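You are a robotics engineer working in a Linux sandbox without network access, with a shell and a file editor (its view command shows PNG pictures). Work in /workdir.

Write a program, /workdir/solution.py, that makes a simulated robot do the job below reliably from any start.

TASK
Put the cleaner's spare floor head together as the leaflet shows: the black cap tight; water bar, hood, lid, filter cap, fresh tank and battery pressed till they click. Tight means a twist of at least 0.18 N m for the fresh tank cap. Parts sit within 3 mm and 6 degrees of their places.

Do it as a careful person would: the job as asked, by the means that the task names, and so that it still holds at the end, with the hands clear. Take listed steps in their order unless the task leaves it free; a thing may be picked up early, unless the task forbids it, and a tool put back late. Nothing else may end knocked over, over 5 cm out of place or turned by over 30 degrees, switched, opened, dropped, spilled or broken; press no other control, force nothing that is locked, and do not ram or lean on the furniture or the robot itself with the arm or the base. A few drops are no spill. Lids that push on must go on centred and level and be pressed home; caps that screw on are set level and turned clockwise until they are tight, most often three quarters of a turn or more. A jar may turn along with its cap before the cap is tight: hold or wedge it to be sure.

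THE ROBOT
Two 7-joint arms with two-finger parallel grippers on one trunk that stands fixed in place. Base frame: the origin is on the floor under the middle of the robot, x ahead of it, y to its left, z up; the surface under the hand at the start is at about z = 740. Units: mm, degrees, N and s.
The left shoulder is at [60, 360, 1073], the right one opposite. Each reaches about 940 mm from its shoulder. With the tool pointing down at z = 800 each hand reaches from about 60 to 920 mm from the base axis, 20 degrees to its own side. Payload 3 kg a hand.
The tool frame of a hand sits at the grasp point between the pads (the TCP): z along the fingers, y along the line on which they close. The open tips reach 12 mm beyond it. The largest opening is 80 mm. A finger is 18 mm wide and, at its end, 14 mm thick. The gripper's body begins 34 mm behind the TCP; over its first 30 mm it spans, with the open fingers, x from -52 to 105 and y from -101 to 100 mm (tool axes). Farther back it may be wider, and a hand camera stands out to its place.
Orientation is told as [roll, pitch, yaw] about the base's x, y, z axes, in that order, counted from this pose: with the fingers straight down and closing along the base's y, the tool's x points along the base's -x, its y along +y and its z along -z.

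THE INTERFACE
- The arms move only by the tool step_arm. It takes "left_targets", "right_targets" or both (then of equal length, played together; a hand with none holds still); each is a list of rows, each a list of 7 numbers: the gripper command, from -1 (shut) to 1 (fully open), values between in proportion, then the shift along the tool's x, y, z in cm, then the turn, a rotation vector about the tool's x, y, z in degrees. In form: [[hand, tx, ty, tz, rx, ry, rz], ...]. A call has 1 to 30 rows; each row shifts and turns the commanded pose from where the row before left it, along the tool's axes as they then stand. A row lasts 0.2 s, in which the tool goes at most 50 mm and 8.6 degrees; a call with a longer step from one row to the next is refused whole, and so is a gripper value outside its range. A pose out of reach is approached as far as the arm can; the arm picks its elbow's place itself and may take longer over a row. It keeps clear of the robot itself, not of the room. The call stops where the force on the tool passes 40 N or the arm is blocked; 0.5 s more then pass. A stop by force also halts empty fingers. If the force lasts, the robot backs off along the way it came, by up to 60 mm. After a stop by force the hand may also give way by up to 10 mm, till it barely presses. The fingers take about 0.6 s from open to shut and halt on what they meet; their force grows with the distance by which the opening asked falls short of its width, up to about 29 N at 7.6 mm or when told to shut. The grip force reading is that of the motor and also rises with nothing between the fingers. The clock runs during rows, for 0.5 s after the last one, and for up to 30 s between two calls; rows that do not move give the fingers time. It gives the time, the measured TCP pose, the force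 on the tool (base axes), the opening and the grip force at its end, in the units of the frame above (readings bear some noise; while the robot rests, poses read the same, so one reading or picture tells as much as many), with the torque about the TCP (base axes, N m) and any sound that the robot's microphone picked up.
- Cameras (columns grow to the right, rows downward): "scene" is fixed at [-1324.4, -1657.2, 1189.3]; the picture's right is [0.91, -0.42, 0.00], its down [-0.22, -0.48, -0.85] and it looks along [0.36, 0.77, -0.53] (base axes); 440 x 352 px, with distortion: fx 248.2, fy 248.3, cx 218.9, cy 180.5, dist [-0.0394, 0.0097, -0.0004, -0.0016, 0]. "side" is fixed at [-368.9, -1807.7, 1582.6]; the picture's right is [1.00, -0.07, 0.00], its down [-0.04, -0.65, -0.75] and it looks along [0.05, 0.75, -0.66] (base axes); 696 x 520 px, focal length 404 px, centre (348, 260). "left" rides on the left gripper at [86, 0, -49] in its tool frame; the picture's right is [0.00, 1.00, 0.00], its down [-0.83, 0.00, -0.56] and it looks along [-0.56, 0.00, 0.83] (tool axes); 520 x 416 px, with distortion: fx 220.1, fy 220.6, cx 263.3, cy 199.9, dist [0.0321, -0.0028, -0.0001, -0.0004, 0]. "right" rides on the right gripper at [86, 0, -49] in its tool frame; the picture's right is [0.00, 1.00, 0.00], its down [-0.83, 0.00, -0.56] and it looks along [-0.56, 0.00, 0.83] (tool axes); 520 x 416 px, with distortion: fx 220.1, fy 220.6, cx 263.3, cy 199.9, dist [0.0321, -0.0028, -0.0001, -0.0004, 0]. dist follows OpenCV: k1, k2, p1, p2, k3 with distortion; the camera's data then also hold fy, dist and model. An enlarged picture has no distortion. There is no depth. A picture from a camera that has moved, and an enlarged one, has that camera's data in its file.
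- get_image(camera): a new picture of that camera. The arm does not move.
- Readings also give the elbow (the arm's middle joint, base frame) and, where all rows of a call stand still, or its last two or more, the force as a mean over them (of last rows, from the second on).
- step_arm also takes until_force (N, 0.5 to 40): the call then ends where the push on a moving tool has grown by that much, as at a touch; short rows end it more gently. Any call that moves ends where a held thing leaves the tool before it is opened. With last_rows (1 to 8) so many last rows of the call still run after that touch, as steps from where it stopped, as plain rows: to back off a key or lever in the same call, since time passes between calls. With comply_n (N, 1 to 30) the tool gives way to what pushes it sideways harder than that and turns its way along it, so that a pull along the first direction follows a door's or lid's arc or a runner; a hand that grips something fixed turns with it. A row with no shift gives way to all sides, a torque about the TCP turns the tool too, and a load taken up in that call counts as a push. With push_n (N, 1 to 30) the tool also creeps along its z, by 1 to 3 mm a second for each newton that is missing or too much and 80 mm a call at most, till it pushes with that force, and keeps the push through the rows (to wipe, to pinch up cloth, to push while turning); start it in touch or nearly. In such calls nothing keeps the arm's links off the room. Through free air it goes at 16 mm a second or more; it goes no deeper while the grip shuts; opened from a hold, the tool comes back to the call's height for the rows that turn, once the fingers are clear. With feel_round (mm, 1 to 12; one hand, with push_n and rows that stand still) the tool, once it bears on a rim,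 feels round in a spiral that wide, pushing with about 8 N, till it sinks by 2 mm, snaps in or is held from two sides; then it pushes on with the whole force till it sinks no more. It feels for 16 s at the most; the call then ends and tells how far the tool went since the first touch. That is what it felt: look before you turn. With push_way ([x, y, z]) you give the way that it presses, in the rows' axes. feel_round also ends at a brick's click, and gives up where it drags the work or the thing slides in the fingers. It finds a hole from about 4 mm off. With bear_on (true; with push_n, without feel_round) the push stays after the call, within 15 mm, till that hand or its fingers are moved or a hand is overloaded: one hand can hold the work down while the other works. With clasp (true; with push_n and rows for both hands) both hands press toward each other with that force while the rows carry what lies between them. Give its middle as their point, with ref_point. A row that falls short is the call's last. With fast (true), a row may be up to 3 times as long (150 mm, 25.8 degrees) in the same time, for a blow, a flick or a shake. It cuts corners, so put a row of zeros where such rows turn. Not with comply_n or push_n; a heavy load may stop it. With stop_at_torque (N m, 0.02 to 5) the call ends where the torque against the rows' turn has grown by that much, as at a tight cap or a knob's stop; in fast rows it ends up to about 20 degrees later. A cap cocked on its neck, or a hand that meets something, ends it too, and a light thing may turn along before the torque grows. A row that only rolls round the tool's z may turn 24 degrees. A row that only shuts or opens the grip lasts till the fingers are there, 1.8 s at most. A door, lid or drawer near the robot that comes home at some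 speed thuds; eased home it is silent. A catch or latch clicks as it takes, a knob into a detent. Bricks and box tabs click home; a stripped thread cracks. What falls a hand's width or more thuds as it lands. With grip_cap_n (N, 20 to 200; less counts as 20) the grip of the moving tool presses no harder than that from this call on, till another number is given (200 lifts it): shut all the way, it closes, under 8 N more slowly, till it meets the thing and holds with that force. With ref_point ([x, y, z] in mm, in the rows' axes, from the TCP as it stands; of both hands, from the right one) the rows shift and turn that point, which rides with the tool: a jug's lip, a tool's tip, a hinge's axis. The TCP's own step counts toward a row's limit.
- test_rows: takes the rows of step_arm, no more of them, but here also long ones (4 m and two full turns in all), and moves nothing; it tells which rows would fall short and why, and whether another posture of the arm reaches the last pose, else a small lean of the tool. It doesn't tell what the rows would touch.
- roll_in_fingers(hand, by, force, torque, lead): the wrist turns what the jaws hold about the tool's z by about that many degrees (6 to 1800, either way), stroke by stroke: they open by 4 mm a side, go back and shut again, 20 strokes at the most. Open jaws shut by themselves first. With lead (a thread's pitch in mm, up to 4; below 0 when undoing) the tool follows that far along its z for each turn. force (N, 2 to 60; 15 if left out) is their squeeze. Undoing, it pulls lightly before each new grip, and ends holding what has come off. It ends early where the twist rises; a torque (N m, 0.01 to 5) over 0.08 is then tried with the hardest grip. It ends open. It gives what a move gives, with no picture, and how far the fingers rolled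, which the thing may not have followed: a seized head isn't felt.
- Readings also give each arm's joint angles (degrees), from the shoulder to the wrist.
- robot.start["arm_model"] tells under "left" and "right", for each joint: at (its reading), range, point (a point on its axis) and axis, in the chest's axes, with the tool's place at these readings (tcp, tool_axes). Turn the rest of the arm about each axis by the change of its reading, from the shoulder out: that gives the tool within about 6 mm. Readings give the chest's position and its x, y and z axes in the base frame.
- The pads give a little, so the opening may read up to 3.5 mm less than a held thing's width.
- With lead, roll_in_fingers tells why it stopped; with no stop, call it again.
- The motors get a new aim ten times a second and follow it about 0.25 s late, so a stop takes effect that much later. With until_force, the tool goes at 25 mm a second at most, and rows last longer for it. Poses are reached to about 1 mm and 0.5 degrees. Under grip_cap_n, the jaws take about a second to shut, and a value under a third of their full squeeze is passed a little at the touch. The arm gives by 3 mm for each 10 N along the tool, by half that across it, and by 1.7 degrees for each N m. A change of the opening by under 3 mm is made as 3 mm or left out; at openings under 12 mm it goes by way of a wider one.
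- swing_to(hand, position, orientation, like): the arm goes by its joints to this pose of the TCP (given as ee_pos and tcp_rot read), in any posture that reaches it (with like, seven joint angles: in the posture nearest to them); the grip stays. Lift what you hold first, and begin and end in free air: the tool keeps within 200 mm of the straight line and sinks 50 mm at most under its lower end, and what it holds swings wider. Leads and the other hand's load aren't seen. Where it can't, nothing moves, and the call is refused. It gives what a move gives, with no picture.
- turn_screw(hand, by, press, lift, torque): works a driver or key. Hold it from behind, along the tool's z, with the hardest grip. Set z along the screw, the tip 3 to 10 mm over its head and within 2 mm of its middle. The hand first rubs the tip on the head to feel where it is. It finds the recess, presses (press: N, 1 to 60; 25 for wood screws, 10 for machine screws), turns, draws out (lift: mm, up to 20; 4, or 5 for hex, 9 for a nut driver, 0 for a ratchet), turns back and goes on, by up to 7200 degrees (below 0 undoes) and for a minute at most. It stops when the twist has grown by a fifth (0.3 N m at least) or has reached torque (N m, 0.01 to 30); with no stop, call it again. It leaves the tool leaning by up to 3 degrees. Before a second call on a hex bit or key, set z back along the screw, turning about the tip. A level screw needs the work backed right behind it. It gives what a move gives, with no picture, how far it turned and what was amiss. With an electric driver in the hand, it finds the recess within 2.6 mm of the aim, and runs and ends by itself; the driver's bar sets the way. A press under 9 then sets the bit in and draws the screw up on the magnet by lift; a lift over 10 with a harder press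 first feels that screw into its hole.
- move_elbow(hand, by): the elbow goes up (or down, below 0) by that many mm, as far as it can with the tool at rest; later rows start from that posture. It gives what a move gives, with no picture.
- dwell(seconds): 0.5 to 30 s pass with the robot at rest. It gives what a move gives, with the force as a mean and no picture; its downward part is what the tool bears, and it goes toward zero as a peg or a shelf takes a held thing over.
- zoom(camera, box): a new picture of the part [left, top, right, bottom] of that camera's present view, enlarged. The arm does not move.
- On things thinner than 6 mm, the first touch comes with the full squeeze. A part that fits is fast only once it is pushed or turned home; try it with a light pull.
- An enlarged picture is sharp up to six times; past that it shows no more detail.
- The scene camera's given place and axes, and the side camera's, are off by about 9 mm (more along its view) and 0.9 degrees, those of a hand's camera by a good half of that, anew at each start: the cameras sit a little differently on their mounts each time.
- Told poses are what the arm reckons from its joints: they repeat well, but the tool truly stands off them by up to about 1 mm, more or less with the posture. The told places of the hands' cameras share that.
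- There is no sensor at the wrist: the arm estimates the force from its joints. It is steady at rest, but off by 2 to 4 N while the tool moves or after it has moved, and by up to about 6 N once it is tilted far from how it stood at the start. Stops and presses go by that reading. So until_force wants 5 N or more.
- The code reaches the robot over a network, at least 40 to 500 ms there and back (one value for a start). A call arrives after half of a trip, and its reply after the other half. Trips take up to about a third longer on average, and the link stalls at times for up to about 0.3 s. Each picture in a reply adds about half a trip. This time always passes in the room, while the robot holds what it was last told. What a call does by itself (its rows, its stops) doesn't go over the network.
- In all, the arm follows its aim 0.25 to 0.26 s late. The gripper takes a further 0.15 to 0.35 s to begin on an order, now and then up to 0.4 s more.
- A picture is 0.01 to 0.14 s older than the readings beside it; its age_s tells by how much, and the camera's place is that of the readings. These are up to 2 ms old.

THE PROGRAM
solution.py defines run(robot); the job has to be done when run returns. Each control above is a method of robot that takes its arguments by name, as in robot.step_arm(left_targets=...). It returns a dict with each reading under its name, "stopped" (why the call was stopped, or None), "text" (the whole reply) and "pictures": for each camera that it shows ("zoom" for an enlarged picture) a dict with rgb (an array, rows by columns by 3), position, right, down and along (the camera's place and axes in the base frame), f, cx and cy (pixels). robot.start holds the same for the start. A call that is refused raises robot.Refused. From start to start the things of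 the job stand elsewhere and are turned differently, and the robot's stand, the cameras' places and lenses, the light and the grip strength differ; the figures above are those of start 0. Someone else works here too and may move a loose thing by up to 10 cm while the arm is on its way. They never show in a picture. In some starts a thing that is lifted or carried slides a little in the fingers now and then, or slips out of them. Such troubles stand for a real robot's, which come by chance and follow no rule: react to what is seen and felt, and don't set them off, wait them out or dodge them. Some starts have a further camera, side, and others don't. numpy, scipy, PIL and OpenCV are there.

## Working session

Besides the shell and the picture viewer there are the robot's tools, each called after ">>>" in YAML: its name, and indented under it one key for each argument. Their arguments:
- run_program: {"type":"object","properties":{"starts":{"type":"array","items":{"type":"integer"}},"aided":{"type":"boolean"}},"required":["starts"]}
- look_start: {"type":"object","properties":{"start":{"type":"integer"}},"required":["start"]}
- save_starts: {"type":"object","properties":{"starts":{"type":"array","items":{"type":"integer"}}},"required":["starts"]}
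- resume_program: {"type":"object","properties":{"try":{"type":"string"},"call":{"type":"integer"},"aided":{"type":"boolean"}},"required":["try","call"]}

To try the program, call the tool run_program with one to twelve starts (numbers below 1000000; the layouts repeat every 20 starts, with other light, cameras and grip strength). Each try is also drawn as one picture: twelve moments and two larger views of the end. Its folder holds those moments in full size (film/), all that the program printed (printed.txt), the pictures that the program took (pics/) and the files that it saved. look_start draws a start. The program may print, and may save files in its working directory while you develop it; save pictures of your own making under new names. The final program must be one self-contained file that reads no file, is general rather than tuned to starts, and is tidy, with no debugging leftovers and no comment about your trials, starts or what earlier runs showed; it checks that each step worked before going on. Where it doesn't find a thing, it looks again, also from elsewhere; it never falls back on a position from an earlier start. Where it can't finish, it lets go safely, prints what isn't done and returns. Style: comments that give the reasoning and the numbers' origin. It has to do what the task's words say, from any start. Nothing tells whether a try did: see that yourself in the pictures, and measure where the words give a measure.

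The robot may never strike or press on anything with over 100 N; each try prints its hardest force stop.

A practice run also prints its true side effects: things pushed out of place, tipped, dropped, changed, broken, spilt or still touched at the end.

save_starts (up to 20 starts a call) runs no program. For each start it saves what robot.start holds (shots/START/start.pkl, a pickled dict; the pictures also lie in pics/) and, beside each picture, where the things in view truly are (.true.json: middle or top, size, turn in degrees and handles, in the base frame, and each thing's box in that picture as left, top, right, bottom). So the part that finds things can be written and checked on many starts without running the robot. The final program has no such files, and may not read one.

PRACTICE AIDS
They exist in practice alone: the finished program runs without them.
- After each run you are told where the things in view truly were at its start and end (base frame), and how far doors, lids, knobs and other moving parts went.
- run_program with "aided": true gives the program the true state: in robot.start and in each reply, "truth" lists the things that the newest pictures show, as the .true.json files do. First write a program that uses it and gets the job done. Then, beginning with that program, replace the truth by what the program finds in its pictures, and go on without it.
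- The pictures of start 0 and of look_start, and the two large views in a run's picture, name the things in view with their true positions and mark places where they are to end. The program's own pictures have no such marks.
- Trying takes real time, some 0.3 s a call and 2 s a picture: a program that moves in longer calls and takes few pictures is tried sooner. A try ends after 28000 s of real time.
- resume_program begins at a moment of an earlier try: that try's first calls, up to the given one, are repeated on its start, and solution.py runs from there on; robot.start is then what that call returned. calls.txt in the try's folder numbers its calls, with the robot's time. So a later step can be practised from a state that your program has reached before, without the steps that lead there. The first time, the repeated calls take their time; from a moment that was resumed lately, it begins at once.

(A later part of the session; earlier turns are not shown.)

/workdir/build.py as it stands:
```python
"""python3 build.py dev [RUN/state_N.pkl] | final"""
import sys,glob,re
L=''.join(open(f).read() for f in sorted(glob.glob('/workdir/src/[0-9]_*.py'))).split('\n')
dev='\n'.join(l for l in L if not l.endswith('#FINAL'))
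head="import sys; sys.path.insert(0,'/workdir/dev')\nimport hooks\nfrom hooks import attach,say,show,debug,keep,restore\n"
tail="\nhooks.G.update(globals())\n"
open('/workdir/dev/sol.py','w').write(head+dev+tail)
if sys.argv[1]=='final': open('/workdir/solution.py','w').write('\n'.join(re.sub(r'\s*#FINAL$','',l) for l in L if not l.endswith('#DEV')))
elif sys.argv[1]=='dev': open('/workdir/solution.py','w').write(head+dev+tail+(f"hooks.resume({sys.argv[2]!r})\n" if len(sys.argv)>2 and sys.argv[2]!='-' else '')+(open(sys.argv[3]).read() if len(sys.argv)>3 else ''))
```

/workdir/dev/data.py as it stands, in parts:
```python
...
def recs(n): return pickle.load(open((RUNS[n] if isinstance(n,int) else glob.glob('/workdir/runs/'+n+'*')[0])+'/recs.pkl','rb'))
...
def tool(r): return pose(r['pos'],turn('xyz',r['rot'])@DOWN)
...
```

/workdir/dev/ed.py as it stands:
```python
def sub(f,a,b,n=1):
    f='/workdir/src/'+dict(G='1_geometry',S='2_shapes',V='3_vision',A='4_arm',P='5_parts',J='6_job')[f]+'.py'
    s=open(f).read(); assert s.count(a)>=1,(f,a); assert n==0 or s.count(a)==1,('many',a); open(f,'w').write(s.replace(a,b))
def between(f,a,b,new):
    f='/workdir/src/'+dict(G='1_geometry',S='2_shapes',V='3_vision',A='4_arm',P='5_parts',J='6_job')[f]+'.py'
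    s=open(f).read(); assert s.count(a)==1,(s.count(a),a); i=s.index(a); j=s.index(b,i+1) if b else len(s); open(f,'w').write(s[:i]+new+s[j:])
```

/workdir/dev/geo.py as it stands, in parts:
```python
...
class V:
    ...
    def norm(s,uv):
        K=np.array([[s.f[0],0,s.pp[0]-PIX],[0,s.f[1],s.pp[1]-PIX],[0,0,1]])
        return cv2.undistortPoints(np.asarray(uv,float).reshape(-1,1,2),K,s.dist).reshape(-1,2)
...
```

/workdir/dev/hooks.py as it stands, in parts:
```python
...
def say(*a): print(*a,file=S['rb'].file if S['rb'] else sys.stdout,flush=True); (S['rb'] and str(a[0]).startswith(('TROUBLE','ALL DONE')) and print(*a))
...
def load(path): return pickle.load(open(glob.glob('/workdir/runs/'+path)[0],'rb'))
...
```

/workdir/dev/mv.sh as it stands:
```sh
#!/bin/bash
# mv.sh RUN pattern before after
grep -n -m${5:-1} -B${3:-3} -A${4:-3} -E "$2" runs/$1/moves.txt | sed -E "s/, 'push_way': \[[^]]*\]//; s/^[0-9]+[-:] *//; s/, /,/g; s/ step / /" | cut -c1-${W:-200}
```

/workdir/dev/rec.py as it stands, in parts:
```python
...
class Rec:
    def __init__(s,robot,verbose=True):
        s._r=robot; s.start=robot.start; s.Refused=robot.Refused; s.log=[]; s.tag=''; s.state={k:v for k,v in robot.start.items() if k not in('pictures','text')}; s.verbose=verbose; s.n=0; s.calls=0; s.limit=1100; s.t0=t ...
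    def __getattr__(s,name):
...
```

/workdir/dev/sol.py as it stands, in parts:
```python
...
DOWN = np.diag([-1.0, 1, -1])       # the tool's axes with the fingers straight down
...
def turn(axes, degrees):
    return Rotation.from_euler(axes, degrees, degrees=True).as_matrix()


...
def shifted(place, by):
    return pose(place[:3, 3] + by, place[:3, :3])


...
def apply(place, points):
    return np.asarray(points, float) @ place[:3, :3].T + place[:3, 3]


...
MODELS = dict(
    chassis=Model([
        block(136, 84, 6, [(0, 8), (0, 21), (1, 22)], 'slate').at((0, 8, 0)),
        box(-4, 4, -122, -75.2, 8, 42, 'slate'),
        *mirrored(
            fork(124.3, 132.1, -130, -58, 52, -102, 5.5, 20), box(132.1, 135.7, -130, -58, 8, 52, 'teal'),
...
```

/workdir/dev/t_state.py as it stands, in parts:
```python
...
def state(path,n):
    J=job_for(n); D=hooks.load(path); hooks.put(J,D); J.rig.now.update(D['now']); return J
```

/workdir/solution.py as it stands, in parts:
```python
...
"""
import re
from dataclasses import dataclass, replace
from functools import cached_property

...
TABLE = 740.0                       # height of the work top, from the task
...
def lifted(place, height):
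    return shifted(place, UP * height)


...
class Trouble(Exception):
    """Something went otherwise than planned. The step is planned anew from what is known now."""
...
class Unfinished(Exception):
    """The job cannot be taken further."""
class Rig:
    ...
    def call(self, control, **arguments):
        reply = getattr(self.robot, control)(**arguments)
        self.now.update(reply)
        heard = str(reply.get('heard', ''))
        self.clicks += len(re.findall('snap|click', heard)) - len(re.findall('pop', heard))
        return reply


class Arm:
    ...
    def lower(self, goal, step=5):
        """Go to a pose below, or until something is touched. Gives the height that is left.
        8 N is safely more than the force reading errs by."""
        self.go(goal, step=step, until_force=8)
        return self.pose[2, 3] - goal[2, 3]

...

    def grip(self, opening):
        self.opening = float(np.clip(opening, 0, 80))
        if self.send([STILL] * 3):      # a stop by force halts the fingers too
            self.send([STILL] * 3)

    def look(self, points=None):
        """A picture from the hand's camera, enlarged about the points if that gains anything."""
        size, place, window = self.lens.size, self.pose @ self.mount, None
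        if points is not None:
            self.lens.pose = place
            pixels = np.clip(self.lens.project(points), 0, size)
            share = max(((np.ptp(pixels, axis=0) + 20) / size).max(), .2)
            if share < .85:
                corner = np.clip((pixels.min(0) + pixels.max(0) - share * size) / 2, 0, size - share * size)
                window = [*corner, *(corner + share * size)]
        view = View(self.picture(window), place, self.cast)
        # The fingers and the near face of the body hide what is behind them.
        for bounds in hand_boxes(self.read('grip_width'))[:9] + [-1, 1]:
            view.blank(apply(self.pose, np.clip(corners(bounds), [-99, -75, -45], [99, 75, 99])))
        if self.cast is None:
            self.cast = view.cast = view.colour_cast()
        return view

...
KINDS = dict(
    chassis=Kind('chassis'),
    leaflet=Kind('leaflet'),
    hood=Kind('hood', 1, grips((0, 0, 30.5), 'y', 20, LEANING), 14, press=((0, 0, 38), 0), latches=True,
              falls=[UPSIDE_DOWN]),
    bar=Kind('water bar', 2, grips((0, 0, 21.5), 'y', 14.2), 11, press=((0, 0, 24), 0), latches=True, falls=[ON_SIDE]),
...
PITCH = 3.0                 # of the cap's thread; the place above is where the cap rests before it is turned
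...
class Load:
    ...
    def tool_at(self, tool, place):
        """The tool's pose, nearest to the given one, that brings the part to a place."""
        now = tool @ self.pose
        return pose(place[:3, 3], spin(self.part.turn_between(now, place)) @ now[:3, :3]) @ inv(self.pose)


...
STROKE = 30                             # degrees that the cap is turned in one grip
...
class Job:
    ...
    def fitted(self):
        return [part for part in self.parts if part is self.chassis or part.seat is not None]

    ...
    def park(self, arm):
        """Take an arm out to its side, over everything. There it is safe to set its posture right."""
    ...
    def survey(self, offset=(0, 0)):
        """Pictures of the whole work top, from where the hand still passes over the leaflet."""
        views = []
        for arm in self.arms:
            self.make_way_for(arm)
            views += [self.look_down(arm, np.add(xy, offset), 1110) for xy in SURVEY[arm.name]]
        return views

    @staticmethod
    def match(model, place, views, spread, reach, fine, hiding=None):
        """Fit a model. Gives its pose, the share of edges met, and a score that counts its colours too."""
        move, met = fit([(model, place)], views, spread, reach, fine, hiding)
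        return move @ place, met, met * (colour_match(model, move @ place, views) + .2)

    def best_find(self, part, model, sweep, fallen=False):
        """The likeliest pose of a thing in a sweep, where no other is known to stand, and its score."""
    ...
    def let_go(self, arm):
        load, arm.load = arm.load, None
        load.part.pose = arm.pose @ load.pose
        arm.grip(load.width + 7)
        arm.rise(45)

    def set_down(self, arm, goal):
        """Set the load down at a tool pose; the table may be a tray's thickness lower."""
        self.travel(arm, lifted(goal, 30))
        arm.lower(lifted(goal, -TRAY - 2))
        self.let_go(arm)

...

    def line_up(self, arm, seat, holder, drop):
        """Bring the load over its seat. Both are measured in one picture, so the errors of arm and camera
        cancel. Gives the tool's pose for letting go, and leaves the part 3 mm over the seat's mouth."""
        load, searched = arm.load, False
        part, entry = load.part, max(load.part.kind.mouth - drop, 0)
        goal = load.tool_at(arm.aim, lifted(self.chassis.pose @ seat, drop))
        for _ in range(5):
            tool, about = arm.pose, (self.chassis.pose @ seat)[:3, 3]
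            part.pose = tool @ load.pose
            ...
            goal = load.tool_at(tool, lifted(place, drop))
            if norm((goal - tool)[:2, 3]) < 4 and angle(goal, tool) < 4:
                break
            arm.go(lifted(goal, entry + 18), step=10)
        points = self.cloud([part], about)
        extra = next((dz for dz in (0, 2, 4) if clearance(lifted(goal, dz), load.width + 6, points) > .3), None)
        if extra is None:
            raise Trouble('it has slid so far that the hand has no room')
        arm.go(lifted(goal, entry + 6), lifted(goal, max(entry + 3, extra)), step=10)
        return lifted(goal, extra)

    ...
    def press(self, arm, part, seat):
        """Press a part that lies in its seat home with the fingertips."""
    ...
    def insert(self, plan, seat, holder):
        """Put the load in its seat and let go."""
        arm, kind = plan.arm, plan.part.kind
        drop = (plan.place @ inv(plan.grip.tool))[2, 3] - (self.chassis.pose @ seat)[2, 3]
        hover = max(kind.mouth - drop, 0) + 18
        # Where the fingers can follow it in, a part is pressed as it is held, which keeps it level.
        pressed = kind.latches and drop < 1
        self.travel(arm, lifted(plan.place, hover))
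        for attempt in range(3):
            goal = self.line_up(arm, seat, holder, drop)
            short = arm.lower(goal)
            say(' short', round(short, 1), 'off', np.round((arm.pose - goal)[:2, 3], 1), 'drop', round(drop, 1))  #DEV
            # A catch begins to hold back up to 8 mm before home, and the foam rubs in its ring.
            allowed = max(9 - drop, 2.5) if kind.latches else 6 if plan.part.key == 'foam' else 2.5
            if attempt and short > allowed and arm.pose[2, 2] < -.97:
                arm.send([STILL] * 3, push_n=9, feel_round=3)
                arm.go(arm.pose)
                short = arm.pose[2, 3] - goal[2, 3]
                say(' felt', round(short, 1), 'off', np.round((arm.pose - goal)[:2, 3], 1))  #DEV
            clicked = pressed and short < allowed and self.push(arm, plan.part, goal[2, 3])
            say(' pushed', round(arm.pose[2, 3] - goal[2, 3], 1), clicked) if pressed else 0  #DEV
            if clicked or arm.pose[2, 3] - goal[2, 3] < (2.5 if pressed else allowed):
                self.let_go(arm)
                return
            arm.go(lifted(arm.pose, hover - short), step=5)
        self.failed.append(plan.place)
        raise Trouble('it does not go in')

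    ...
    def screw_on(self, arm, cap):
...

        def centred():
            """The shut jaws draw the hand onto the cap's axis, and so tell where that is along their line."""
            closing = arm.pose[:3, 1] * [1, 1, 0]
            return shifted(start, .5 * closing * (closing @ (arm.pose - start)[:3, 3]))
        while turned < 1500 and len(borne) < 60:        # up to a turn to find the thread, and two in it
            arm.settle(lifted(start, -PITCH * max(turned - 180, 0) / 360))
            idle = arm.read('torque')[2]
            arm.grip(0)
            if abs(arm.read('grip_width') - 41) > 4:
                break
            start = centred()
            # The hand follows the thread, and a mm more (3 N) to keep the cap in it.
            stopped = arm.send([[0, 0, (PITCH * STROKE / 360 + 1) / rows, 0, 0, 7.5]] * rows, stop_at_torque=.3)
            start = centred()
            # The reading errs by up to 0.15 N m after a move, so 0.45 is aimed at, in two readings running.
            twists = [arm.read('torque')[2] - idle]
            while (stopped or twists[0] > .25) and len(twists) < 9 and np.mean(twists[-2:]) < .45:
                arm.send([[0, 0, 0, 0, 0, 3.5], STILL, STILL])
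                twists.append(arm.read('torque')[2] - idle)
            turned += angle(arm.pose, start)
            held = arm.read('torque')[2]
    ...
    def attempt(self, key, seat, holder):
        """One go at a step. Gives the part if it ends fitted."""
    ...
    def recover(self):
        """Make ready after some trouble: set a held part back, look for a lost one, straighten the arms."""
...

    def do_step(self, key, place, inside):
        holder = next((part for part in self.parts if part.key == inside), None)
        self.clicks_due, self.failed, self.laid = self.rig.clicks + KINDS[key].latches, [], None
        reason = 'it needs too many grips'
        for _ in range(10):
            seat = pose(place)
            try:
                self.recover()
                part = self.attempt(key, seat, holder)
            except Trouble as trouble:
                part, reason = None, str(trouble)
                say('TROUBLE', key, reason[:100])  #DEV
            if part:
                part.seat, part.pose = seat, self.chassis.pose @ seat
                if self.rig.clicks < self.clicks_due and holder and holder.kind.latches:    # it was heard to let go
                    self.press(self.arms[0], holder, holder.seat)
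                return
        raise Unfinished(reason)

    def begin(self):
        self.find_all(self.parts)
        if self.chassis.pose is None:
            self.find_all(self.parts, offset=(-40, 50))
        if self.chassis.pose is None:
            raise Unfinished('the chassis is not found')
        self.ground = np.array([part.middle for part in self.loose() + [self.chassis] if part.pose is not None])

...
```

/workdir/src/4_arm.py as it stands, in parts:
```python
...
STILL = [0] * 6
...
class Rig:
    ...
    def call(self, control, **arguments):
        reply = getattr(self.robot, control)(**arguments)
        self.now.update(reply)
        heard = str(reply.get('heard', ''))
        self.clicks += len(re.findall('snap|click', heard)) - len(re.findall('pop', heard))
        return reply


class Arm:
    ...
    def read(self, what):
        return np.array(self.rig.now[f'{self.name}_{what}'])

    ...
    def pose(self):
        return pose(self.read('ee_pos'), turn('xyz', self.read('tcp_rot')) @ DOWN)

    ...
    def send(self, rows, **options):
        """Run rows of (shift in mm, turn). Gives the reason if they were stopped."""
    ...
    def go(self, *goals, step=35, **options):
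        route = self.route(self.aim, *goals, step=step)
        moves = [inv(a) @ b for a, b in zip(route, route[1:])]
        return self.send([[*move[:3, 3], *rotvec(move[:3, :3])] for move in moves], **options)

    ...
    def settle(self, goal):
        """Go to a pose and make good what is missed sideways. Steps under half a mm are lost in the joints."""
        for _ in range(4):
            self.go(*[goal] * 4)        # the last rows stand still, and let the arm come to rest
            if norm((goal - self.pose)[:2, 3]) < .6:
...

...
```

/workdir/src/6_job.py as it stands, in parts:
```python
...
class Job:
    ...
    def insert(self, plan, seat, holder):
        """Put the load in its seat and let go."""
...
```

```bash
cd /workdir; for s in 41 43 47; do echo == $s; W=130 dev/mv.sh 031_start$s 'heard: pop' 3 2 1 | sed "s/{'stop_at_torque': 0.3}/TURN/"; done; echo; W=190 dev/mv.sh 031_start49 'heard: pop' 14 9 1;  W=150 dev/mv.sh 031_start49 'passed its limit' 2 0 1
```

```text
== 41
#332 651s l [425.9,64.6,863.2] [0.0,-0.2,167.7] F[-0.7,2.8,-1.2] T[-0.3,0.1,0.01] w52.1 g0.0   
turned 150 [0.16] 0.16 clicks 5
#333 653s l [425.8,63.8,864.0] [0.4,0.1,-162.6] F[-0.3,1.3,-0.4] T[-0.27,-0.21,0.27] w52.1 g0.0   
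#334 655s l [425.7,64.1,863.9] [0.4,0.0,-162.6] F[-0.2,1.2,-0.4] T[-0.31,-0.06,0.32] w41.0 g44.4   heard: pop 
#335 656s l [425.6,63.8,863.7] [0.3,0.2,167.0] F[-0.8,2.9,2.1] T[-0.2,0.16,0.09] w41.0 g44.0 TURN  
#336 658s l [425.4,64.0,862.6] [0.3,0.2,167.5] F[0.8,0.8,-0.3] T[-0.17,0.18,0.07] w52.1 g0.0   heard: snap 
== 43
turned 150 [0.06] 0.03 clicks 5
#334 638s l [502.3,53.0,863.9] [-0.2,0.2,-67.3] F[1.4,0.5,1.3] T[-0.12,0.13,0.06] w52.1 g0.1   
#335 639s l [503.0,52.4,864.3] [-0.2,0.2,-67.3] F[1.9,1.6,0.2] T[-0.24,0.23,0.12] w52.1 g0.2   
#336 641s l [502.8,52.4,864.2] [-0.2,0.2,-67.3] F[0.8,1.0,1.1] T[-0.02,0.07,0.18] w40.9 g41.1   heard: pop 
#337 643s l [502.7,52.0,864.0] [-0.1,0.2,-97.5] F[0.3,0.4,2.5] T[-0.02,0.08,0.18] w40.9 g41.1 TURN  
#338 644s l [502.5,52.1,863.1] [-0.1,0.2,-97.5] F[0.1,0.9,1.0] T[-0.14,-0.02,0.15] w51.9 g0.0   heard: snap 
== 47
turned 955 [-0.02] -0.02 clicks 5
#426 1000s l [337.8,148.1,857.8] [0.1,0.3,-169.2] F[0.1,-2.3,-1.0] T[0.13,0.04,-0.07] w52.4 g0.0   
#427 1001s l [337.2,148.8,857.8] [0.1,0.3,-169.2] F[0.4,-2.0,-0.4] T[0.12,0.08,-0.09] w52.4 g0.0   
#428 1003s l [337.2,148.7,857.8] [0.1,0.3,-169.2] F[0.5,-2.1,-0.4] T[0.17,0.11,-0.09] w41.2 g27.9   heard: pop 
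#429 1005s l [337.2,148.7,857.6] [0.1,0.3,160.6] F[-1.6,-1.3,2.5] T[0.12,-0.05,-0.03] w41.2 g28.0 TURN  
#430 1007s l [337.3,148.7,856.5] [0.0,0.3,160.6] F[-0.5,-1.9,-0.3] T[0.15,-0.02,0.04] w52.4 g0.1   heard: snap 

#275 682s l [439.8,226.0,892.0] [-0.3,0.0,-76.6] F[0.4,-2.2,-0.1] T[0.1,0.1,-0.04] w31.8 g32.7   
held [ 0.7  0.1 -0.3  0.2 -0.6 -0. ] 0.59 wide [ 1.  -0.5 -0.5] 0.59
seat [ 0.   0.2 -0.3] 0.5
holder [-0.1  0.   0.1] 0.7
#277 685s l [439.3,226.3,876.9] [0.1,0.6,-76.6] F[1.3,-0.2,-1.0] T[-0.02,0.17,-0.01] w31.8 g33.1   
#278 687s l [439.3,226.3,869.9] [0.1,0.6,-76.6] F[0.8,-2.0,0.5] T[0.22,0.15,-0.12] w31.8 g33.0 {'until_force': 8} STOP stopped in row 3 (left hand): the force on the tool changed by as much 
short 7.1 off [-0.1 -0.2] drop 4.5
#279 689s l [439.2,226.6,890.6] [0.1,0.6,-76.6] F[1.6,-1.2,0.0] T[0.07,0.31,-0.29] w31.8 g32.8   
held [ 0.5  0.  -0.3 -0.1 -0.2 -0. ] 0.6 wide [ 0.7 -0.4 -0.1] 0.6
seat [ 0.3 -0.1 -0.8] 0.47
holder [-0.1  0.   0.2] 0.7
#281 692s l [439.5,225.8,874.8] [0.6,0.7,-76.6] F[-0.8,-0.4,0.5] T[0.05,-0.02,-0.16] w31.8 g32.8   
#282 693s l [439.7,225.9,871.6] [0.6,0.7,-76.6] F[-0.5,-1.1,0.5] T[0.1,-0.04,-0.07] w31.8 g33.1 {'until_force': 8} STOP stopped in row 3 (left hand): the force on the tool changed by as much
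short 10.0 off [-0.   0.1] drop 4.5
#283 712s l [438.3,231.5,862.6] [1.6,1.1,-77.5] F[1.3,-2.8,8.3] T[0.0,0.16,-0.09] w31.9 g32.7 {'push_n': 9,'feel_round': 3}  the left tool went since the first touch: [-0.9,5.4,0.4] heard: p
#284 713s l [438.1,231.8,863.4] [1.5,1.1,-78.3] F[1.4,-2.1,4.4] T[-0.04,0.17,-0.01] w31.8 g33.2   
felt 1.8 off [-1.6  6. ]
#285 716s l [438.8,231.6,864.1] [1.5,1.2,-78.3] F[2.0,0.3,-0.3] T[-0.09,0.29,-0.13] w39.8 g0.1   
#286 718s l [437.9,233.0,906.9] [1.5,1.2,-78.3] F[-0.1,-1.2,-0.1] T[0.06,0.12,-0.17] w39.8 g0.0   
#287 719s l [439.5,226.8,931.3] [-0.3,0.4,-78.3] F[-0.8,-2.0,-0.1] T[0.11,-0.12,-0.21] w79.8 g0.1   
check [-0.2  0.1  1.8 -0.   0.3  0.1] 0.78 0.75 free [-0.4  0.1  2.1 -0.1  0.4  0.2] 0.77
#289 724s l [472.3,225.3,874.0] [0.1,0.3,-0.2] F[-0.1,0.3,1.0] T[-0.04,0.03,-0.17] w0.0 g25.8   
#290 726s l [472.3,225.3,874.1] [0.1,0.3,-0.2] F[0.2,0.2,0.9] T[-0.02,0.07,-0.16] w0.0 g25.9   
#291 731s l [473.1,225.3,845.5] [0.0,0.1,-0.2] F[-0.4,-0.5,1.0] T[0.07,0.01,0.05] w0.0 g25.4 {'until_force': 8} STOP stopped in row 22 (left hand): the force on the tool changed by as much a
#293 736s l [473.8,224.8,845.1] [0.0,0.0,-0.2] F[-1.1,-0.3,17.5] T[0.14,0.19,0.07] w0.0 g25.6 {'push_n': 15}  
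#294 738s l [472.9,225.2,844.4] [0.0,-0.1,-0.2] F[-2.4,2.0,17.7] T[0.07,0.14,0.01] w0.0 g25.8 {'push_n': 19}  heard: snap 
#295 739s l [472.8,225.3,844.4] [0.0,-0.1,-0.2] F[-1.9,0.0,1.9] T[0.18,-0.1,-0.06] w0.0 g0.1  STOP stopped in row 1 (left hand): the force on the tool
```

```bash
cd /workdir; cat > dev/bias.py <<'E'
"""relative error (held part - its holder) in the tool frame, from hover pictures of aided runs"""
import sys; sys.path.insert(0,'/workdir/dev')
from t_new import *
N={'wheel':'rear wheel','roller':'short roller','comb':'lint comb','bar':'water bar','hood':'roller hood','dirty':'small dirty-water tank','basket':'dirt basket','float':'red float','lid':'dirty tank lid','foam':'foam filter','nipped_foam':'foam filter','filter_cap':'filter cap','fresh':'small fresh-water tank','sieve':'inlet sieve','cap':'fresh tank cap','battery':'battery pack','chassis':'floor head chassis'}
E={}
for d in [d for a in sys.argv[1:] for d in glob.glob(f'/workdir/runs/{a}*/recs.pkl')]:
    for r in pickle.load(open(d,'rb')):
        F={f[0].split()[0]:f for f in r.get('fits',[])}
        if 'hover' not in F or 'assembly' not in F or not r['truth']: continue
        k,T=F['hover'][3][0]; tool=pose(r['pos'],turn('xyz',r['rot'])@DOWN)
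        ref={'sieve':'fresh','cap':'fresh','basket':'dirty','float':'dirty','lid':'dirty','nipped_foam':'lid','filter_cap':'lid'}.get(k,'chassis')
        R=dict(F['assembly'][3])[ref]
        def err(k,T):
            m=apply(T,MODELS[k].middle); c=[np.array(t['middle']) for t in r['truth'] if t.get('name')==N[k] and 'middle' in t]
            return m-min(c,key=lambda x:norm(x-m)) if c else None
        a,b=err(k,T),err(ref,R)
        if a is not None and b is not None:
            if ref=='chassis': b=b-R[:3,:3]@(MODELS['chassis'].middle*[1,1,0]); b[2]=0
            E.setdefault(k,[]).append(np.r_[(a-b)@tool[:3,:3],a@tool[:3,:3]])
for k,v in E.items(): v=np.array(v); print(k,len(v),'rel',np.median(v,0)[:3],v.std(0)[:3],'own',np.median(v,0)[3:])
E
python3 - <<'E'
import pickle
R=pickle.load(open('/workdir/runs/031_start49/recs.pkl','rb')); print(R[40]['truth'][0])
E
python3 dev/bias.py 025 026 031
```

```text
{'name': 'floor head chassis', 'centre': [428.0, 135.0, 778.0], 'size': [272.0, 260.0, 76.0], 'yaw': -91.0, 'tilt': 0, 'foot_top_z': [740.0, 816.0]}
```

```bash
cd /workdir; sed -i "s/t\['middle'\]/t['centre']/; s/'middle' in t/'centre' in t/; s/np.median(v,0)/np.mean(v,0)/g" dev/bias.py; python3 dev/bias.py 025 026 031
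```

```text
wheel 35 rel [ 0.87  0.04 -1.1 ] [0.7  0.65 0.75] own [ 0.94  0.07 -1.12]
roller 31 rel [ 0.18  0.14 -0.65] [0.68 0.41 0.48] own [ 0.49  0.06 -0.63]
comb 30 rel [-0.53  0.04 -0.  ] [0.68 0.45 0.48] own [-0.09  0.02  0.  ]
bar 15 rel [ 0.2   0.17 -0.41] [0.56 0.63 0.45] own [ 0.46  0.1  -0.41]
hood 15 rel [-0.5  -0.59  0.01] [0.79 0.78 0.37] own [-0.28 -0.34  0.02]
dirty 15 rel [-0.29  0.06 -0.33] [0.57 0.42 0.34] own [-0.23 -0.04 -0.32]
basket 15 rel [ 0.21  0.28 -0.77] [0.61 0.5  0.4 ] own [ 0.09 -0.04 -0.88]
float 15 rel [-0.44  0.01  0.1 ] [0.45 0.44 0.36] own [-0.42  0.02 -0.18]
lid 15 rel [ 0.34 -0.09 -0.45] [0.42 0.48 0.37] own [ 0.33 -0.21 -0.7 ]
nipped_foam 18 rel [-0.12  0.2  -0.28] [1.1  0.47 0.85] own [-0.03  0.07 -0.4 ]
filter_cap 17 rel [ 0.38 -0.07 -0.49] [0.37 0.38 0.39] own [ 0.31 -0.14 -0.55]
fresh 3 rel [ 0.19 -0.19 -0.26] [0.23 0.38 0.77] own [ 0.1  -0.14 -0.26]
sieve 3 rel [ 0.27  0.13 -0.74] [0.53 0.22 0.19] own [ 0.33  0.04 -1.14]
battery 1 rel [-0.28 -0.16  0.1 ] [0. 0. 0.] own [-0.66  0.06  0.1 ]
```

```bash
cd /workdir; sed -n 150,183p src/2_shapes.py | grep -n "wheel=\|sieve=\|filter_cap=\|lid=" -A2 | cut -c1-170; cat > dev/x_pop.py <<'E'

def run(robot):
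    D=hooks.load('031_start41/state_16.pkl'); rb=hooks._attach(robot); rb.start={**D['now'],**rb.start,'pictures':D['pictures']}; rb.start.pop('heard',None); rb.state.update(D['now'])
    job=Job(rb); arm=job.arms[0]; arm.opening=52
    T0=pose([425.6,64.0,863.6],turn('z',-162.6)@DOWN); rng=np.random.default_rng(0); res={}
    for k in range(12):
        off=np.r_[rng.uniform(-.6,.6,2),0]
        for m in 'ABC':
            arm.go(T0@pose(rotation=turn('z',30))); arm.settle(shifted(T0,off)); c0=job.rig.clicks; p0=arm.pose; heard=''
            def g(w,**o):
                arm.opening=w; r=job.rig.call('step_arm',left_targets=[[w/40-1]+STILL]*3,**o); return str(r.get('heard',''))
            if m=='A': heard+=g(0,grip_cap_n=200)
            if m=='B': heard+=g(0,grip_cap_n=20)
            if m=='C': heard+=g(45,grip_cap_n=200)+g(40.5)
            f=arm.read('finger_force'); heard+=g(52)
            res.setdefault(m,[]).append(('P' if 'pop' in heard else '-')+f'{((p0-T0)[:3,3]@T0[:3,:3])[1]:.1f}/{f:.0f}')
            if job.rig.clicks<c0: res[m][-1]+='!'; g(0); arm.send([[0,0,4,0,0,0],STILL,STILL,[0,0,-4,0,0,0]]); g(52)
    for m in res: print(m,*res[m])
E
python3 build.py dev - dev/x_pop.py
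```

```text
1:    wheel=Model([axled([(22, 6.5), (20.5, 8), (15, 8), (15, 8.1), (4, 8.1), (4, 14), (3, 15)],
2-                       ['tyre'] * 3 + ['hub'] * 2 + ['steel'] * 3)]),
3-    roller=Model([axled([(23, 50), (21, 52), (21, 53), (5, 53), (5, 62)], ['fleece'] * 2 + ['teal'] * 2 + ['steel'] * 2)]),
--
18:    lid=Model([block(25.8, 45, 3, [(0, 0), (0, 6)], 'lid'), block(28, 48, 5, [(0, 6), (0, 13.8), (.9, 14.7)], 'lid'),
19-               lathe([(20.9, 14.7), (20.9, 25.3), (19.6, 27), (19.2, 27), (17.9, 25.7), (17.9, 14.7)], 'lid', OPEN)]),
20-    foam=Model([lathe([(17.3, 0), (17.3, 20.8), (16.1, 22)], 'green')]),
--
22:    filter_cap=Model([lathe([(24.7, 0), (24.7, 26), (23.7, 27)], 'white'),
23-                      *(lathe([(r + 1.6, 27), (r + 1.6, 27.1), (r, 27.1), (r, 27)], 'mark', OPEN)
24-                        for r in (4.2, 9.2, 14.2, 19.2))]),
--
28:    sieve=Model([lathe([(13.4, 0), (13.4, 15), (16.4, 15), (16.4, 23), (12.8, 23), (11.8, 22), (11.8, 2)],
29-                       ['mesh'] * 2 + ['blue'] * 6)]),
30-    cap=Model([lathe([(21, 0), (21, 25.5), (20.5, 26)], 'black')]),
```

>>> resume_program:
  try: "031_start41"
  call: 333
  aided: true

```text
start 41: the program ran to its end; ended at 958 s after 174 calls; force stops 0; side effects: none; picture: runs/032_start41/film.png
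truly, at the start (base frame, mm): floor head chassis middle [518.0, 59.0, 778.0], turned 2.0 degrees; rear wheel middle [692.0, 323.0, 762.0], turned 9.0 degrees; short roller middle [381.0, 309.0, 767.0], turned -90.0 degrees; lint comb middle [519.0, 309.0, 758.0], turned -90.0 degrees; rear wheel middle [623.0, 323.0, 766.0], turned -90.0 degrees; short roller middle [458.0, 309.0, 767.0], turned -90.0 degrees; lint comb middle [561.0, 309.0, 758.0], turned -90.0 degrees; small dirty-water tank middle [578.0, -185.0, 783.0], turned -91.0 degrees; dirt basket middle [602.0, -353.0, 777.0], turned -90.0 degrees; red float middle [420.0, -233.0, 756.0], turned -90.0 degrees; foam filter middle [420.0, -167.0, 755.0], turned -90.0 degrees; inlet sieve middle [410.0, -297.0, 755.0], turned -90.0 degrees; water bar middle [340.0, -214.0, 755.0], turned 92.0 degrees; roller hood middle [502.0, 450.0, 763.0], turned 0.0 degrees; dirty tank lid middle [474.0, -353.0, 757.0], turned -90.0 degrees; filter cap middle [492.0, -169.0, 757.0], turned -90.0 degrees
truly, at the end (base frame, mm): floor head chassis middle [518.0, 59.0, 778.0], turned 2.0 degrees; rear wheel middle [422.0, 171.0, 763.0], turned 2.0 degrees; short roller middle [456.0, -46.0, 765.0], turned -178.0 degrees; lint comb middle [589.0, -5.0, 776.0], turned 2.0 degrees; rear wheel middle [606.0, 179.0, 763.0], turned -178.0 degrees; short roller middle [591.0, -40.0, 765.0], turned 2.0 degrees; lint comb middle [453.0, -11.0, 776.0], turned -178.0 degrees; small dirty-water tank middle [609.0, 95.0, 801.0], turned 2.0 degrees; dirt basket middle [609.0, 96.0, 799.0], turned -178.0 degrees; red float middle [610.0, 95.0, 782.0], turned -27.0 degrees; foam filter middle [610.0, 95.0, 860.0], turned -111.0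 degrees; inlet sieve middle [425.0, 64.0, 846.0], turned -41.0 degrees; water bar middle [520.0, 21.0, 776.0], turned -178.0 degrees; roller hood middle [522.0, -36.0, 799.0], turned 2.0 degrees; dirty tank lid middle [609.0, 95.0, 848.0], turned 2.0 degrees; filter cap middle [609.0, 95.0, 863.0], turned -104.0 degrees
A --0.1/44 -0.4/44 --0.3/43 -0.3/44 --0.8/44 P0.6/44 -0.9/44 -0.2/44 -0.3/44 --0.1/44 -0.2/43 -0.3/44
B -0.1/17 --0.3/17 --0.2/18 -0.2/17 --0.4/16 -0.3/17 -0.5/17 --0.0/17 --0.2/17 --0.1/18 -0.4/16 --0.7/17
C -0.3/17 -0.2/17 -0.1/17 --0.4/17 --0.4/17 -0.4/17 -0.8/17 -0.2/16 -0.1/17 --0.2/17 -0.4/17 --0.5/17
```

```bash
cd /workdir; cat > dev/e.py <<'E'
from ed import *
sub('S','[(22, 6.5), (20.5, 8), (15, 8), (15, 8.1), (4, 8.1)','[(22.2, 6.6), (20.7, 8.1), (15.1, 8.1), (15.1, 8.2), (4, 8.2)')
sub('S','[(13.4, 0), (13.4, 15), (16.4, 15), (16.4, 23), (12.8, 23)','[(13.5, 0), (13.5, 15), (16.55, 15), (16.55, 23), (12.8, 23)')
sub('S','[(24.7, 0), (24.7, 26), (23.7, 27)]','[(24.85, 0), (24.85, 26), (23.85, 27)]')
between('A','    def grip(self','    def look(','''    def grip(self, opening, squeeze=200):
        """Set the jaws. A squeeze of 200 N means all that they have; with less they also shut more slowly."""
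        self.opening = float(np.clip(opening, 0, 80))
        if self.send([STILL] * 3, grip_cap_n=squeeze):      # a stop by force halts the fingers too
            self.send([STILL] * 3)

''')
sub('J','''            arm.grip(0)
            if abs(arm.read('grip_width') - 41) > 4:''','''            arm.grip(0, squeeze=20)         # slowly, or the first pad to arrive jolts the tank
            if abs(arm.read('grip_width') - 41) > 4:''')
sub('J','''            stopped = arm.send([[0, 0, (PITCH * STROKE / 360 + 1) / rows, 0, 0, 7.5]] * rows, stop_at_torque=.3)''','''            stroke = [[0, 0, (PITCH * STROKE / 360 + 1) / rows, 0, 0, 7.5]] * rows
            stopped = arm.send(stroke, stop_at_torque=.3, grip_cap_n=200)''')
sub('J','''        arm.go(lifted(goal, entry + 6), lifted(goal, max(entry + 3, extra)), step=10)
        return lifted(goal, extra)''','''        goal = goal @ pose((aside, 0, 0))
        arm.go(lifted(goal, entry + 8), step=10)
        arm.settle(lifted(goal, max(entry + 3, extra)))
        return lifted(goal, extra)''')
sub('J','def line_up(self, arm, seat, holder, drop):','def line_up(self, arm, seat, holder, drop, aside):')
sub('J','''        for attempt in range(3):
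            goal = self.line_up(arm, seat, holder, drop)''','''        # The camera looks at a slant along the tool's x, so that is where a miss most likely lies.
        # Feeling for the hole drags at the work, and comes last.
        for aside, feel in ((0, False), (.6, False), (-.6, False), (0, True), (0, True)):
            goal = self.line_up(arm, seat, holder, drop, aside)''')
sub('J','if attempt and short > allowed','if feel and short > allowed')
E
python3 dev/e.py; python3 build.py final; python3 -m pyflakes solution.py 2>&1 | head; grep -n "DEV\|FINAL\|say(\|debug(" solution.py | head; awk 'length>125' solution.py | wc -l; wc -l solution.py; tail -18 solution.py
```

```text
python3.13: No module named pyflakes
6
1836 solution.py
                    load, arm.load = arm.load, None
                    arm.lower(lifted(arm.pose, TABLE + 20 - arm.pose[2, 3]))
                    arm.load = load
                    self.let_go(arm)
        for arm in sorted(self.arms, key=lambda arm: -arm.pose[2, 3]):
            self.park(arm)


def run(robot):
    job, done = Job(robot), 0
    try:
        job.begin()
        for step in STEPS:
            job.do_step(*step)
            done += 1
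    except (Unfinished, Trouble, robot.Refused) as reason:
        print(f'Stopped: {reason}. Not fitted: ' + ', '.join(KINDS[key].name for key, _, _ in STEPS[done:]) + '.')
    job.withdraw()
```

>>> run_program:
  starts: [55,56]

```text
start 55: the program ran to its end; ended at 1008 s after 561 calls; force stops 0; side effects: none; picture: runs/033_start55/film.png
truly, at the start (base frame, mm): floor head chassis middle [480.0, 167.0, 778.0], turned -90.0 degrees; rear wheel middle [700.0, 415.0, 762.0], turned 15.0 degrees; short roller middle [381.0, 409.0, 767.0], turned -90.0 degrees; lint comb middle [519.0, 409.0, 758.0], turned -90.0 degrees; rear wheel middle [698.0, 521.0, 762.0], turned -97.0 degrees; short roller middle [458.0, 409.0, 767.0], turned -90.0 degrees; lint comb middle [561.0, 409.0, 758.0], turned -90.0 degrees; small dirty-water tank middle [600.0, -75.0, 783.0], turned -90.0 degrees; dirt basket middle [602.0, -253.0, 777.0], turned -90.0 degrees; red float middle [420.0, -133.0, 756.0], turned -90.0 degrees; foam filter middle [420.0, -67.0, 755.0], turned -90.0 degrees; inlet sieve middle [410.0, -197.0, 755.0], turned -90.0 degrees; water bar middle [364.0, -165.0, 757.0], turned -90.0 degrees; roller hood middle [502.0, 550.0, 763.0], turned 0.0 degrees; dirty tank lid middle [474.0, -253.0, 757.0], turned -90.0 degrees; filter cap middle [492.0, -69.0, 757.0], turned -90.0 degrees
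truly, at the end (base frame, mm): floor head chassis middle [480.0, 167.0, 778.0], turned -90.0 degrees; rear wheel middle [594.0, 75.0, 763.0], turned 90.0 degrees; short roller middle [378.0, 234.0, 765.0], turned -90.0 degrees; lint comb middle [413.0, 235.0, 776.0], turned -90.0 degrees; rear wheel middle [595.0, 259.0, 763.0], turned -90.0 degrees; short roller middle [378.0, 100.0, 765.0], turned -90.0 degrees; lint comb middle [412.0, 99.0, 776.0], turned -90.0 degrees; small dirty-water tank middle [512.0, 74.0, 801.0], turned 90.0 degrees; dirt basket middle [512.0, 74.0, 799.0], turned -90.0 degrees; red float middle [513.0, 75.0, 782.0], turned -134.0 degrees; foam filter middle [512.0, 74.0, 860.0], turned -120.0 degrees; water bar middle [442.0, 167.0, 776.0], turned -90.0 degrees; roller hood middle [385.0, 167.0, 799.0], turned -90.0 degrees; dirty tank lid middle [512.0, 74.0, 848.0], turned -90.0 degrees; filter cap middle [512.0, 74.0, 863.0], turned -149.0 degrees; small fresh-water tank middle [512.0, 259.0, 806.0], turned -90.0 degrees

start 56: the program ran to its end; ended at 977 s after 517 calls; force stops 0; side effects: none; picture: runs/033_start56/film.png
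truly, at the start (base frame, mm): floor head chassis middle [478.0, 48.0, 778.0], turned -96.0 degrees; rear wheel middle [694.0, 307.0, 762.0], turned -143.0 degrees; short roller middle [381.0, 309.0, 767.0], turned -90.0 degrees; lint comb middle [519.0, 309.0, 758.0], turned -90.0 degrees; rear wheel middle [700.0, 399.0, 762.0], turned 37.0 degrees; short roller middle [458.0, 309.0, 767.0], turned -90.0 degrees; lint comb middle [561.0, 309.0, 758.0], turned -90.0 degrees; small dirty-water tank middle [581.0, -175.0, 783.0], turned -84.0 degrees; dirt basket middle [601.0, -352.0, 777.0], turned -84.0 degrees; red float middle [408.0, -251.0, 756.0], turned -84.0 degrees; foam filter middle [401.0, -186.0, 755.0], turned -84.0 degrees; inlet sieve middle [404.0, -316.0, 755.0], turned -84.0 degrees; water bar middle [351.0, -306.0, 757.0], turned 96.0 degrees; roller hood middle [502.0, 450.0, 763.0], turned 0.0 degrees; dirty tank lid middle [474.0, -365.0, 757.0], turned -84.0 degrees; filter cap middle [473.0, -180.0, 757.0], turned -84.0 degrees
truly, at the end (base frame, mm): floor head chassis middle [478.0, 48.0, 778.0], turned -96.0 degrees; rear wheel middle [584.0, -56.0, 763.0], turned -97.0 degrees; short roller middle [384.0, 127.0, 765.0], turned -96.0 degrees; lint comb middle [405.0, -12.0, 776.0], turned -96.0 degrees; rear wheel middle [604.0, 128.0, 763.0], turned 84.0 degrees; short roller middle [370.0, -9.0, 765.0], turned -96.0 degrees; lint comb middle [419.0, 123.0, 776.0], turned -96.0 degrees; small dirty-water tank middle [500.0, -46.0, 801.0], turned -96.0 degrees; dirt basket middle [501.0, -46.0, 799.0], turned -96.0 degrees; red float middle [501.0, -46.0, 782.0], turned -10.0 degrees; foam filter middle [501.0, -45.0, 860.0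], turned -91.0 degrees; inlet sieve middle [496.0, 138.0, 846.0], turned -47.0 degrees; water bar middle [440.0, 52.0, 776.0], turned 84.0 degrees; roller hood middle [384.0, 58.0, 799.0], turned -96.0 degrees; dirty tank lid middle [500.0, -46.0, 848.0], turned -96.0 degrees; filter cap middle [500.0, -46.0, 863.0], turned -120.0 degrees
```

View /workdir/runs/033_start55/film.png

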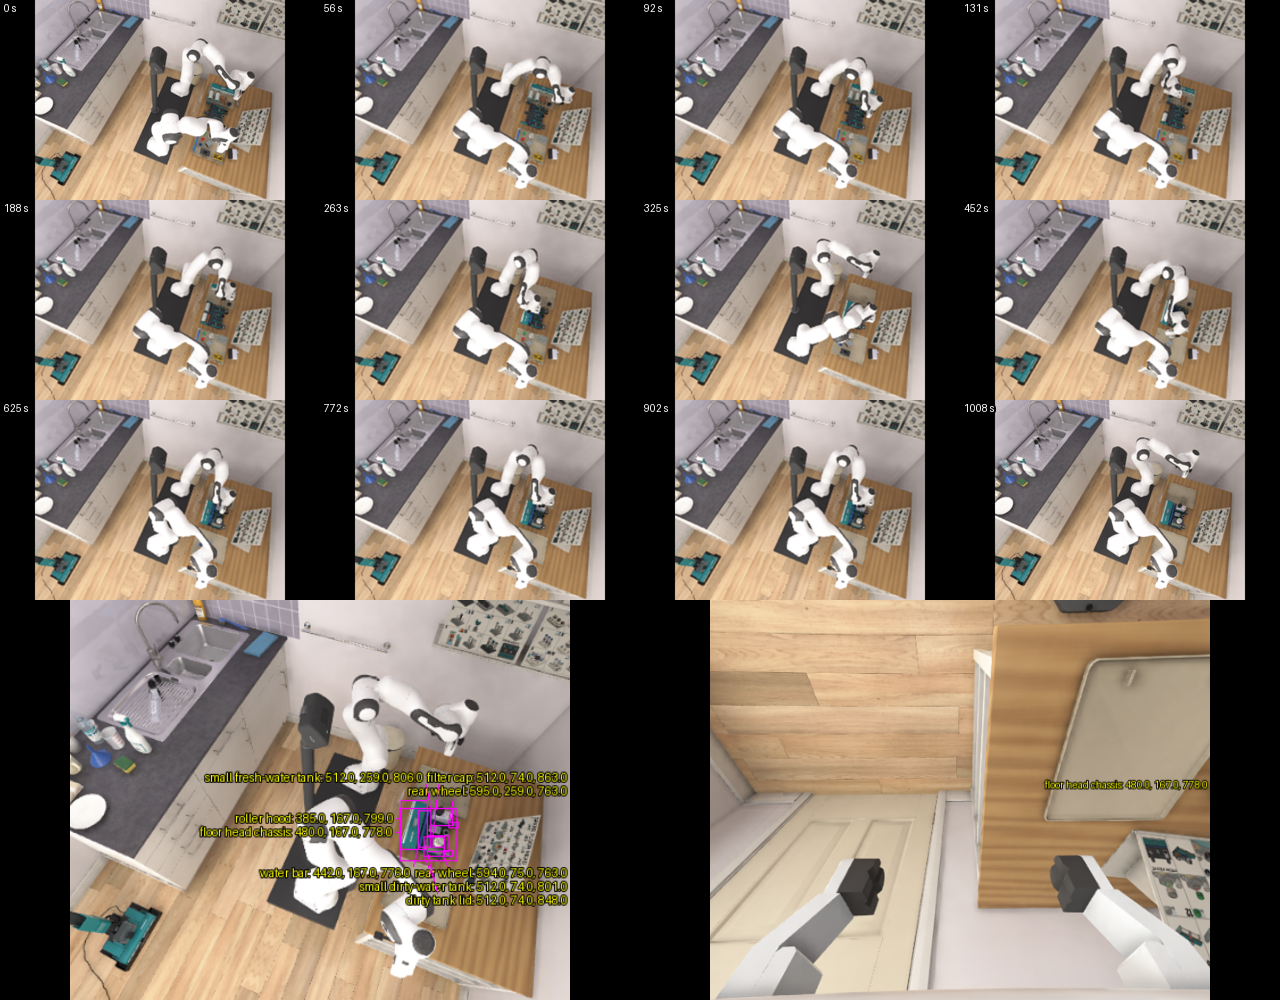

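```bash
cd /workdir; cp solution.py dev/final_v1.py; ls runs/033_start55 runs/033_start55/film | tr '\n' ' '; cat runs/033_start55/printed.txt | head; tail -3 runs/033_start55/calls.txt
```

```text
runs/033_start55: calls.txt film film.png pics printed.txt solution.py  runs/033_start55/film: 00_0s.png 01_56s.png 02_92s.png 03_131s.png 04_188s.png 05_263s.png 06_325s.png 07_452s.png 08_625s.png 09_772s.png 10_902s.png 11_1008s.png 559 1003.1 s step_arm
560 1004.5 s step_arm
561 1008.1 s step_arm
```

```bash
cd /workdir; cat > dev/e.py <<'E'
from ed import *
sub('G','import re\n','import re\nfrom contextlib import suppress\n')
sub('A','''        reply = getattr(self.robot, control)(**arguments)
''','''        try:
            reply = getattr(self.robot, control)(**arguments)
        except self.robot.Refused as refusal:
            raise Trouble(f'a call was refused ({refusal})') from refusal
''')
between('J','    def do_step(self','    def begin(','''    def close_catches(self):
        """A catch that was heard to let go is pressed home again. Most likely it is the latest one."""
        for part in self.fitted()[::-1] * 2:
            if part.kind.latches and self.rig.clicks < self.clicks_due:
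                with suppress(Trouble):
                    self.press(self.arms[0], part, part.seat)
        if self.rig.clicks < self.clicks_due:
            raise Unfinished('a catch has let go and does not take again')

    def do_step(self, key, place, inside):
        holder = next((part for part in self.parts if part.key == inside), None)
        self.clicks_due, self.failed, self.laid = self.rig.clicks + KINDS[key].latches, [], None
        reason = 'it needs too many grips'
        for _ in range(12):
            seat = pose(place)
            try:
                self.recover()
                part = self.attempt(key, seat, holder)
            except Trouble as trouble:
                part, reason = None, str(trouble)
                say('TROUBLE', key, reason[:100])  #DEV
            if part:
                part.seat, part.pose = seat, self.chassis.pose @ seat
                return
        raise Unfinished(reason)

''')
between('J','''        for arm in self.arms:
            if arm.load:
                try:
                    self.set_down(arm, arm.load.tool_at(arm.aim, arm.load.origin))
                except Trouble:''','\n\ndef run(','''        for arm in self.arms:
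            if arm.load:
                with suppress(Trouble):
                    self.set_down(arm, arm.load.tool_at(arm.aim, arm.load.origin))
            if arm.load:        # then just where it is
                with suppress(Trouble):
                    arm.lower(lifted(arm.pose, TABLE + 20 - arm.pose[2, 3]))
                self.let_go(arm)
        for arm in self.arms:
            with suppress(Trouble):
                self.park(arm)
''')
sub('J','''            job.do_step(*step)
''','''            job.do_step(*step)
            job.close_catches()
''')
sub('J','except (Unfinished, Trouble, robot.Refused) as reason:','except (Unfinished, Trouble) as reason:')
E
python3 dev/e.py; sed -i 's/s.limit=1100/s.limit=1400/; s/>2700/>4000/' dev/rec.py; python3 build.py dev -; python3 -c "import ast;ast.parse(open('solution.py').read())"; W=140 dev/mv.sh 025_start39 'left the tool' 2 0; W=140 dev/mv.sh 031_start41 'TROUBLE foam' 4 1
```

```text
#57 122s l [481.8,308.8,775.6] [-0.2,0.0,-90.1] F[0.2,-0.3,4.0] T[-0.02,-0.27,-0.04] w58.0 g0.0 {'until_force': 8}  
#58 124s l [481.6,309.0,775.4] [-0.2,0.0,-89.6] F[-1.2,-0.6,2.9] T[0.0,-0.19,-0.07] w44.9 g32.9   
#59 126s l [481.1,309.2,805.8] [-0.1,0.0,-89.6] F[0.3,0.4,0.4] T[-0.14,-0.02,-0.08] w24.8 g0.1  STOP stopped in row 4 (left hand): the held 
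#209 425s l [420.6,-166.4,768.1] [-0.2,-0.6,-120.4] F[0.1,1.9,0.0] T[-0.39,0.38,0.04] w48.3 g0.1 {'until_force': 8}  
#210 426s l [420.7,-166.5,768.0] [-0.2,-0.6,-120.4] F[0.0,1.7,0.6] T[-0.39,0.36,0.03] w28.9 g5.7  STOP stopped in row 1 (left hand): the hel
#211 428s l [420.7,-166.5,768.3] [-0.2,-0.6,-120.4] F[0.2,1.7,0.0] T[-0.4,0.37,0.04] w24.3 g15.2   
#212 430s l [420.8,-166.4,798.0] [-0.1,-0.6,-120.5] F[-0.1,0.6,-2.1] T[-0.17,0.07,0.01] w30.4 g0.0   
TROUBLE foam it slipped from the fingers
#213 431s l [420.5,-166.2,803.0] [-0.1,-0.6,-120.5] F[0.1,0.7,-1.1] T[-0.11,0.1,0.13] w30.4 g0.1   
```

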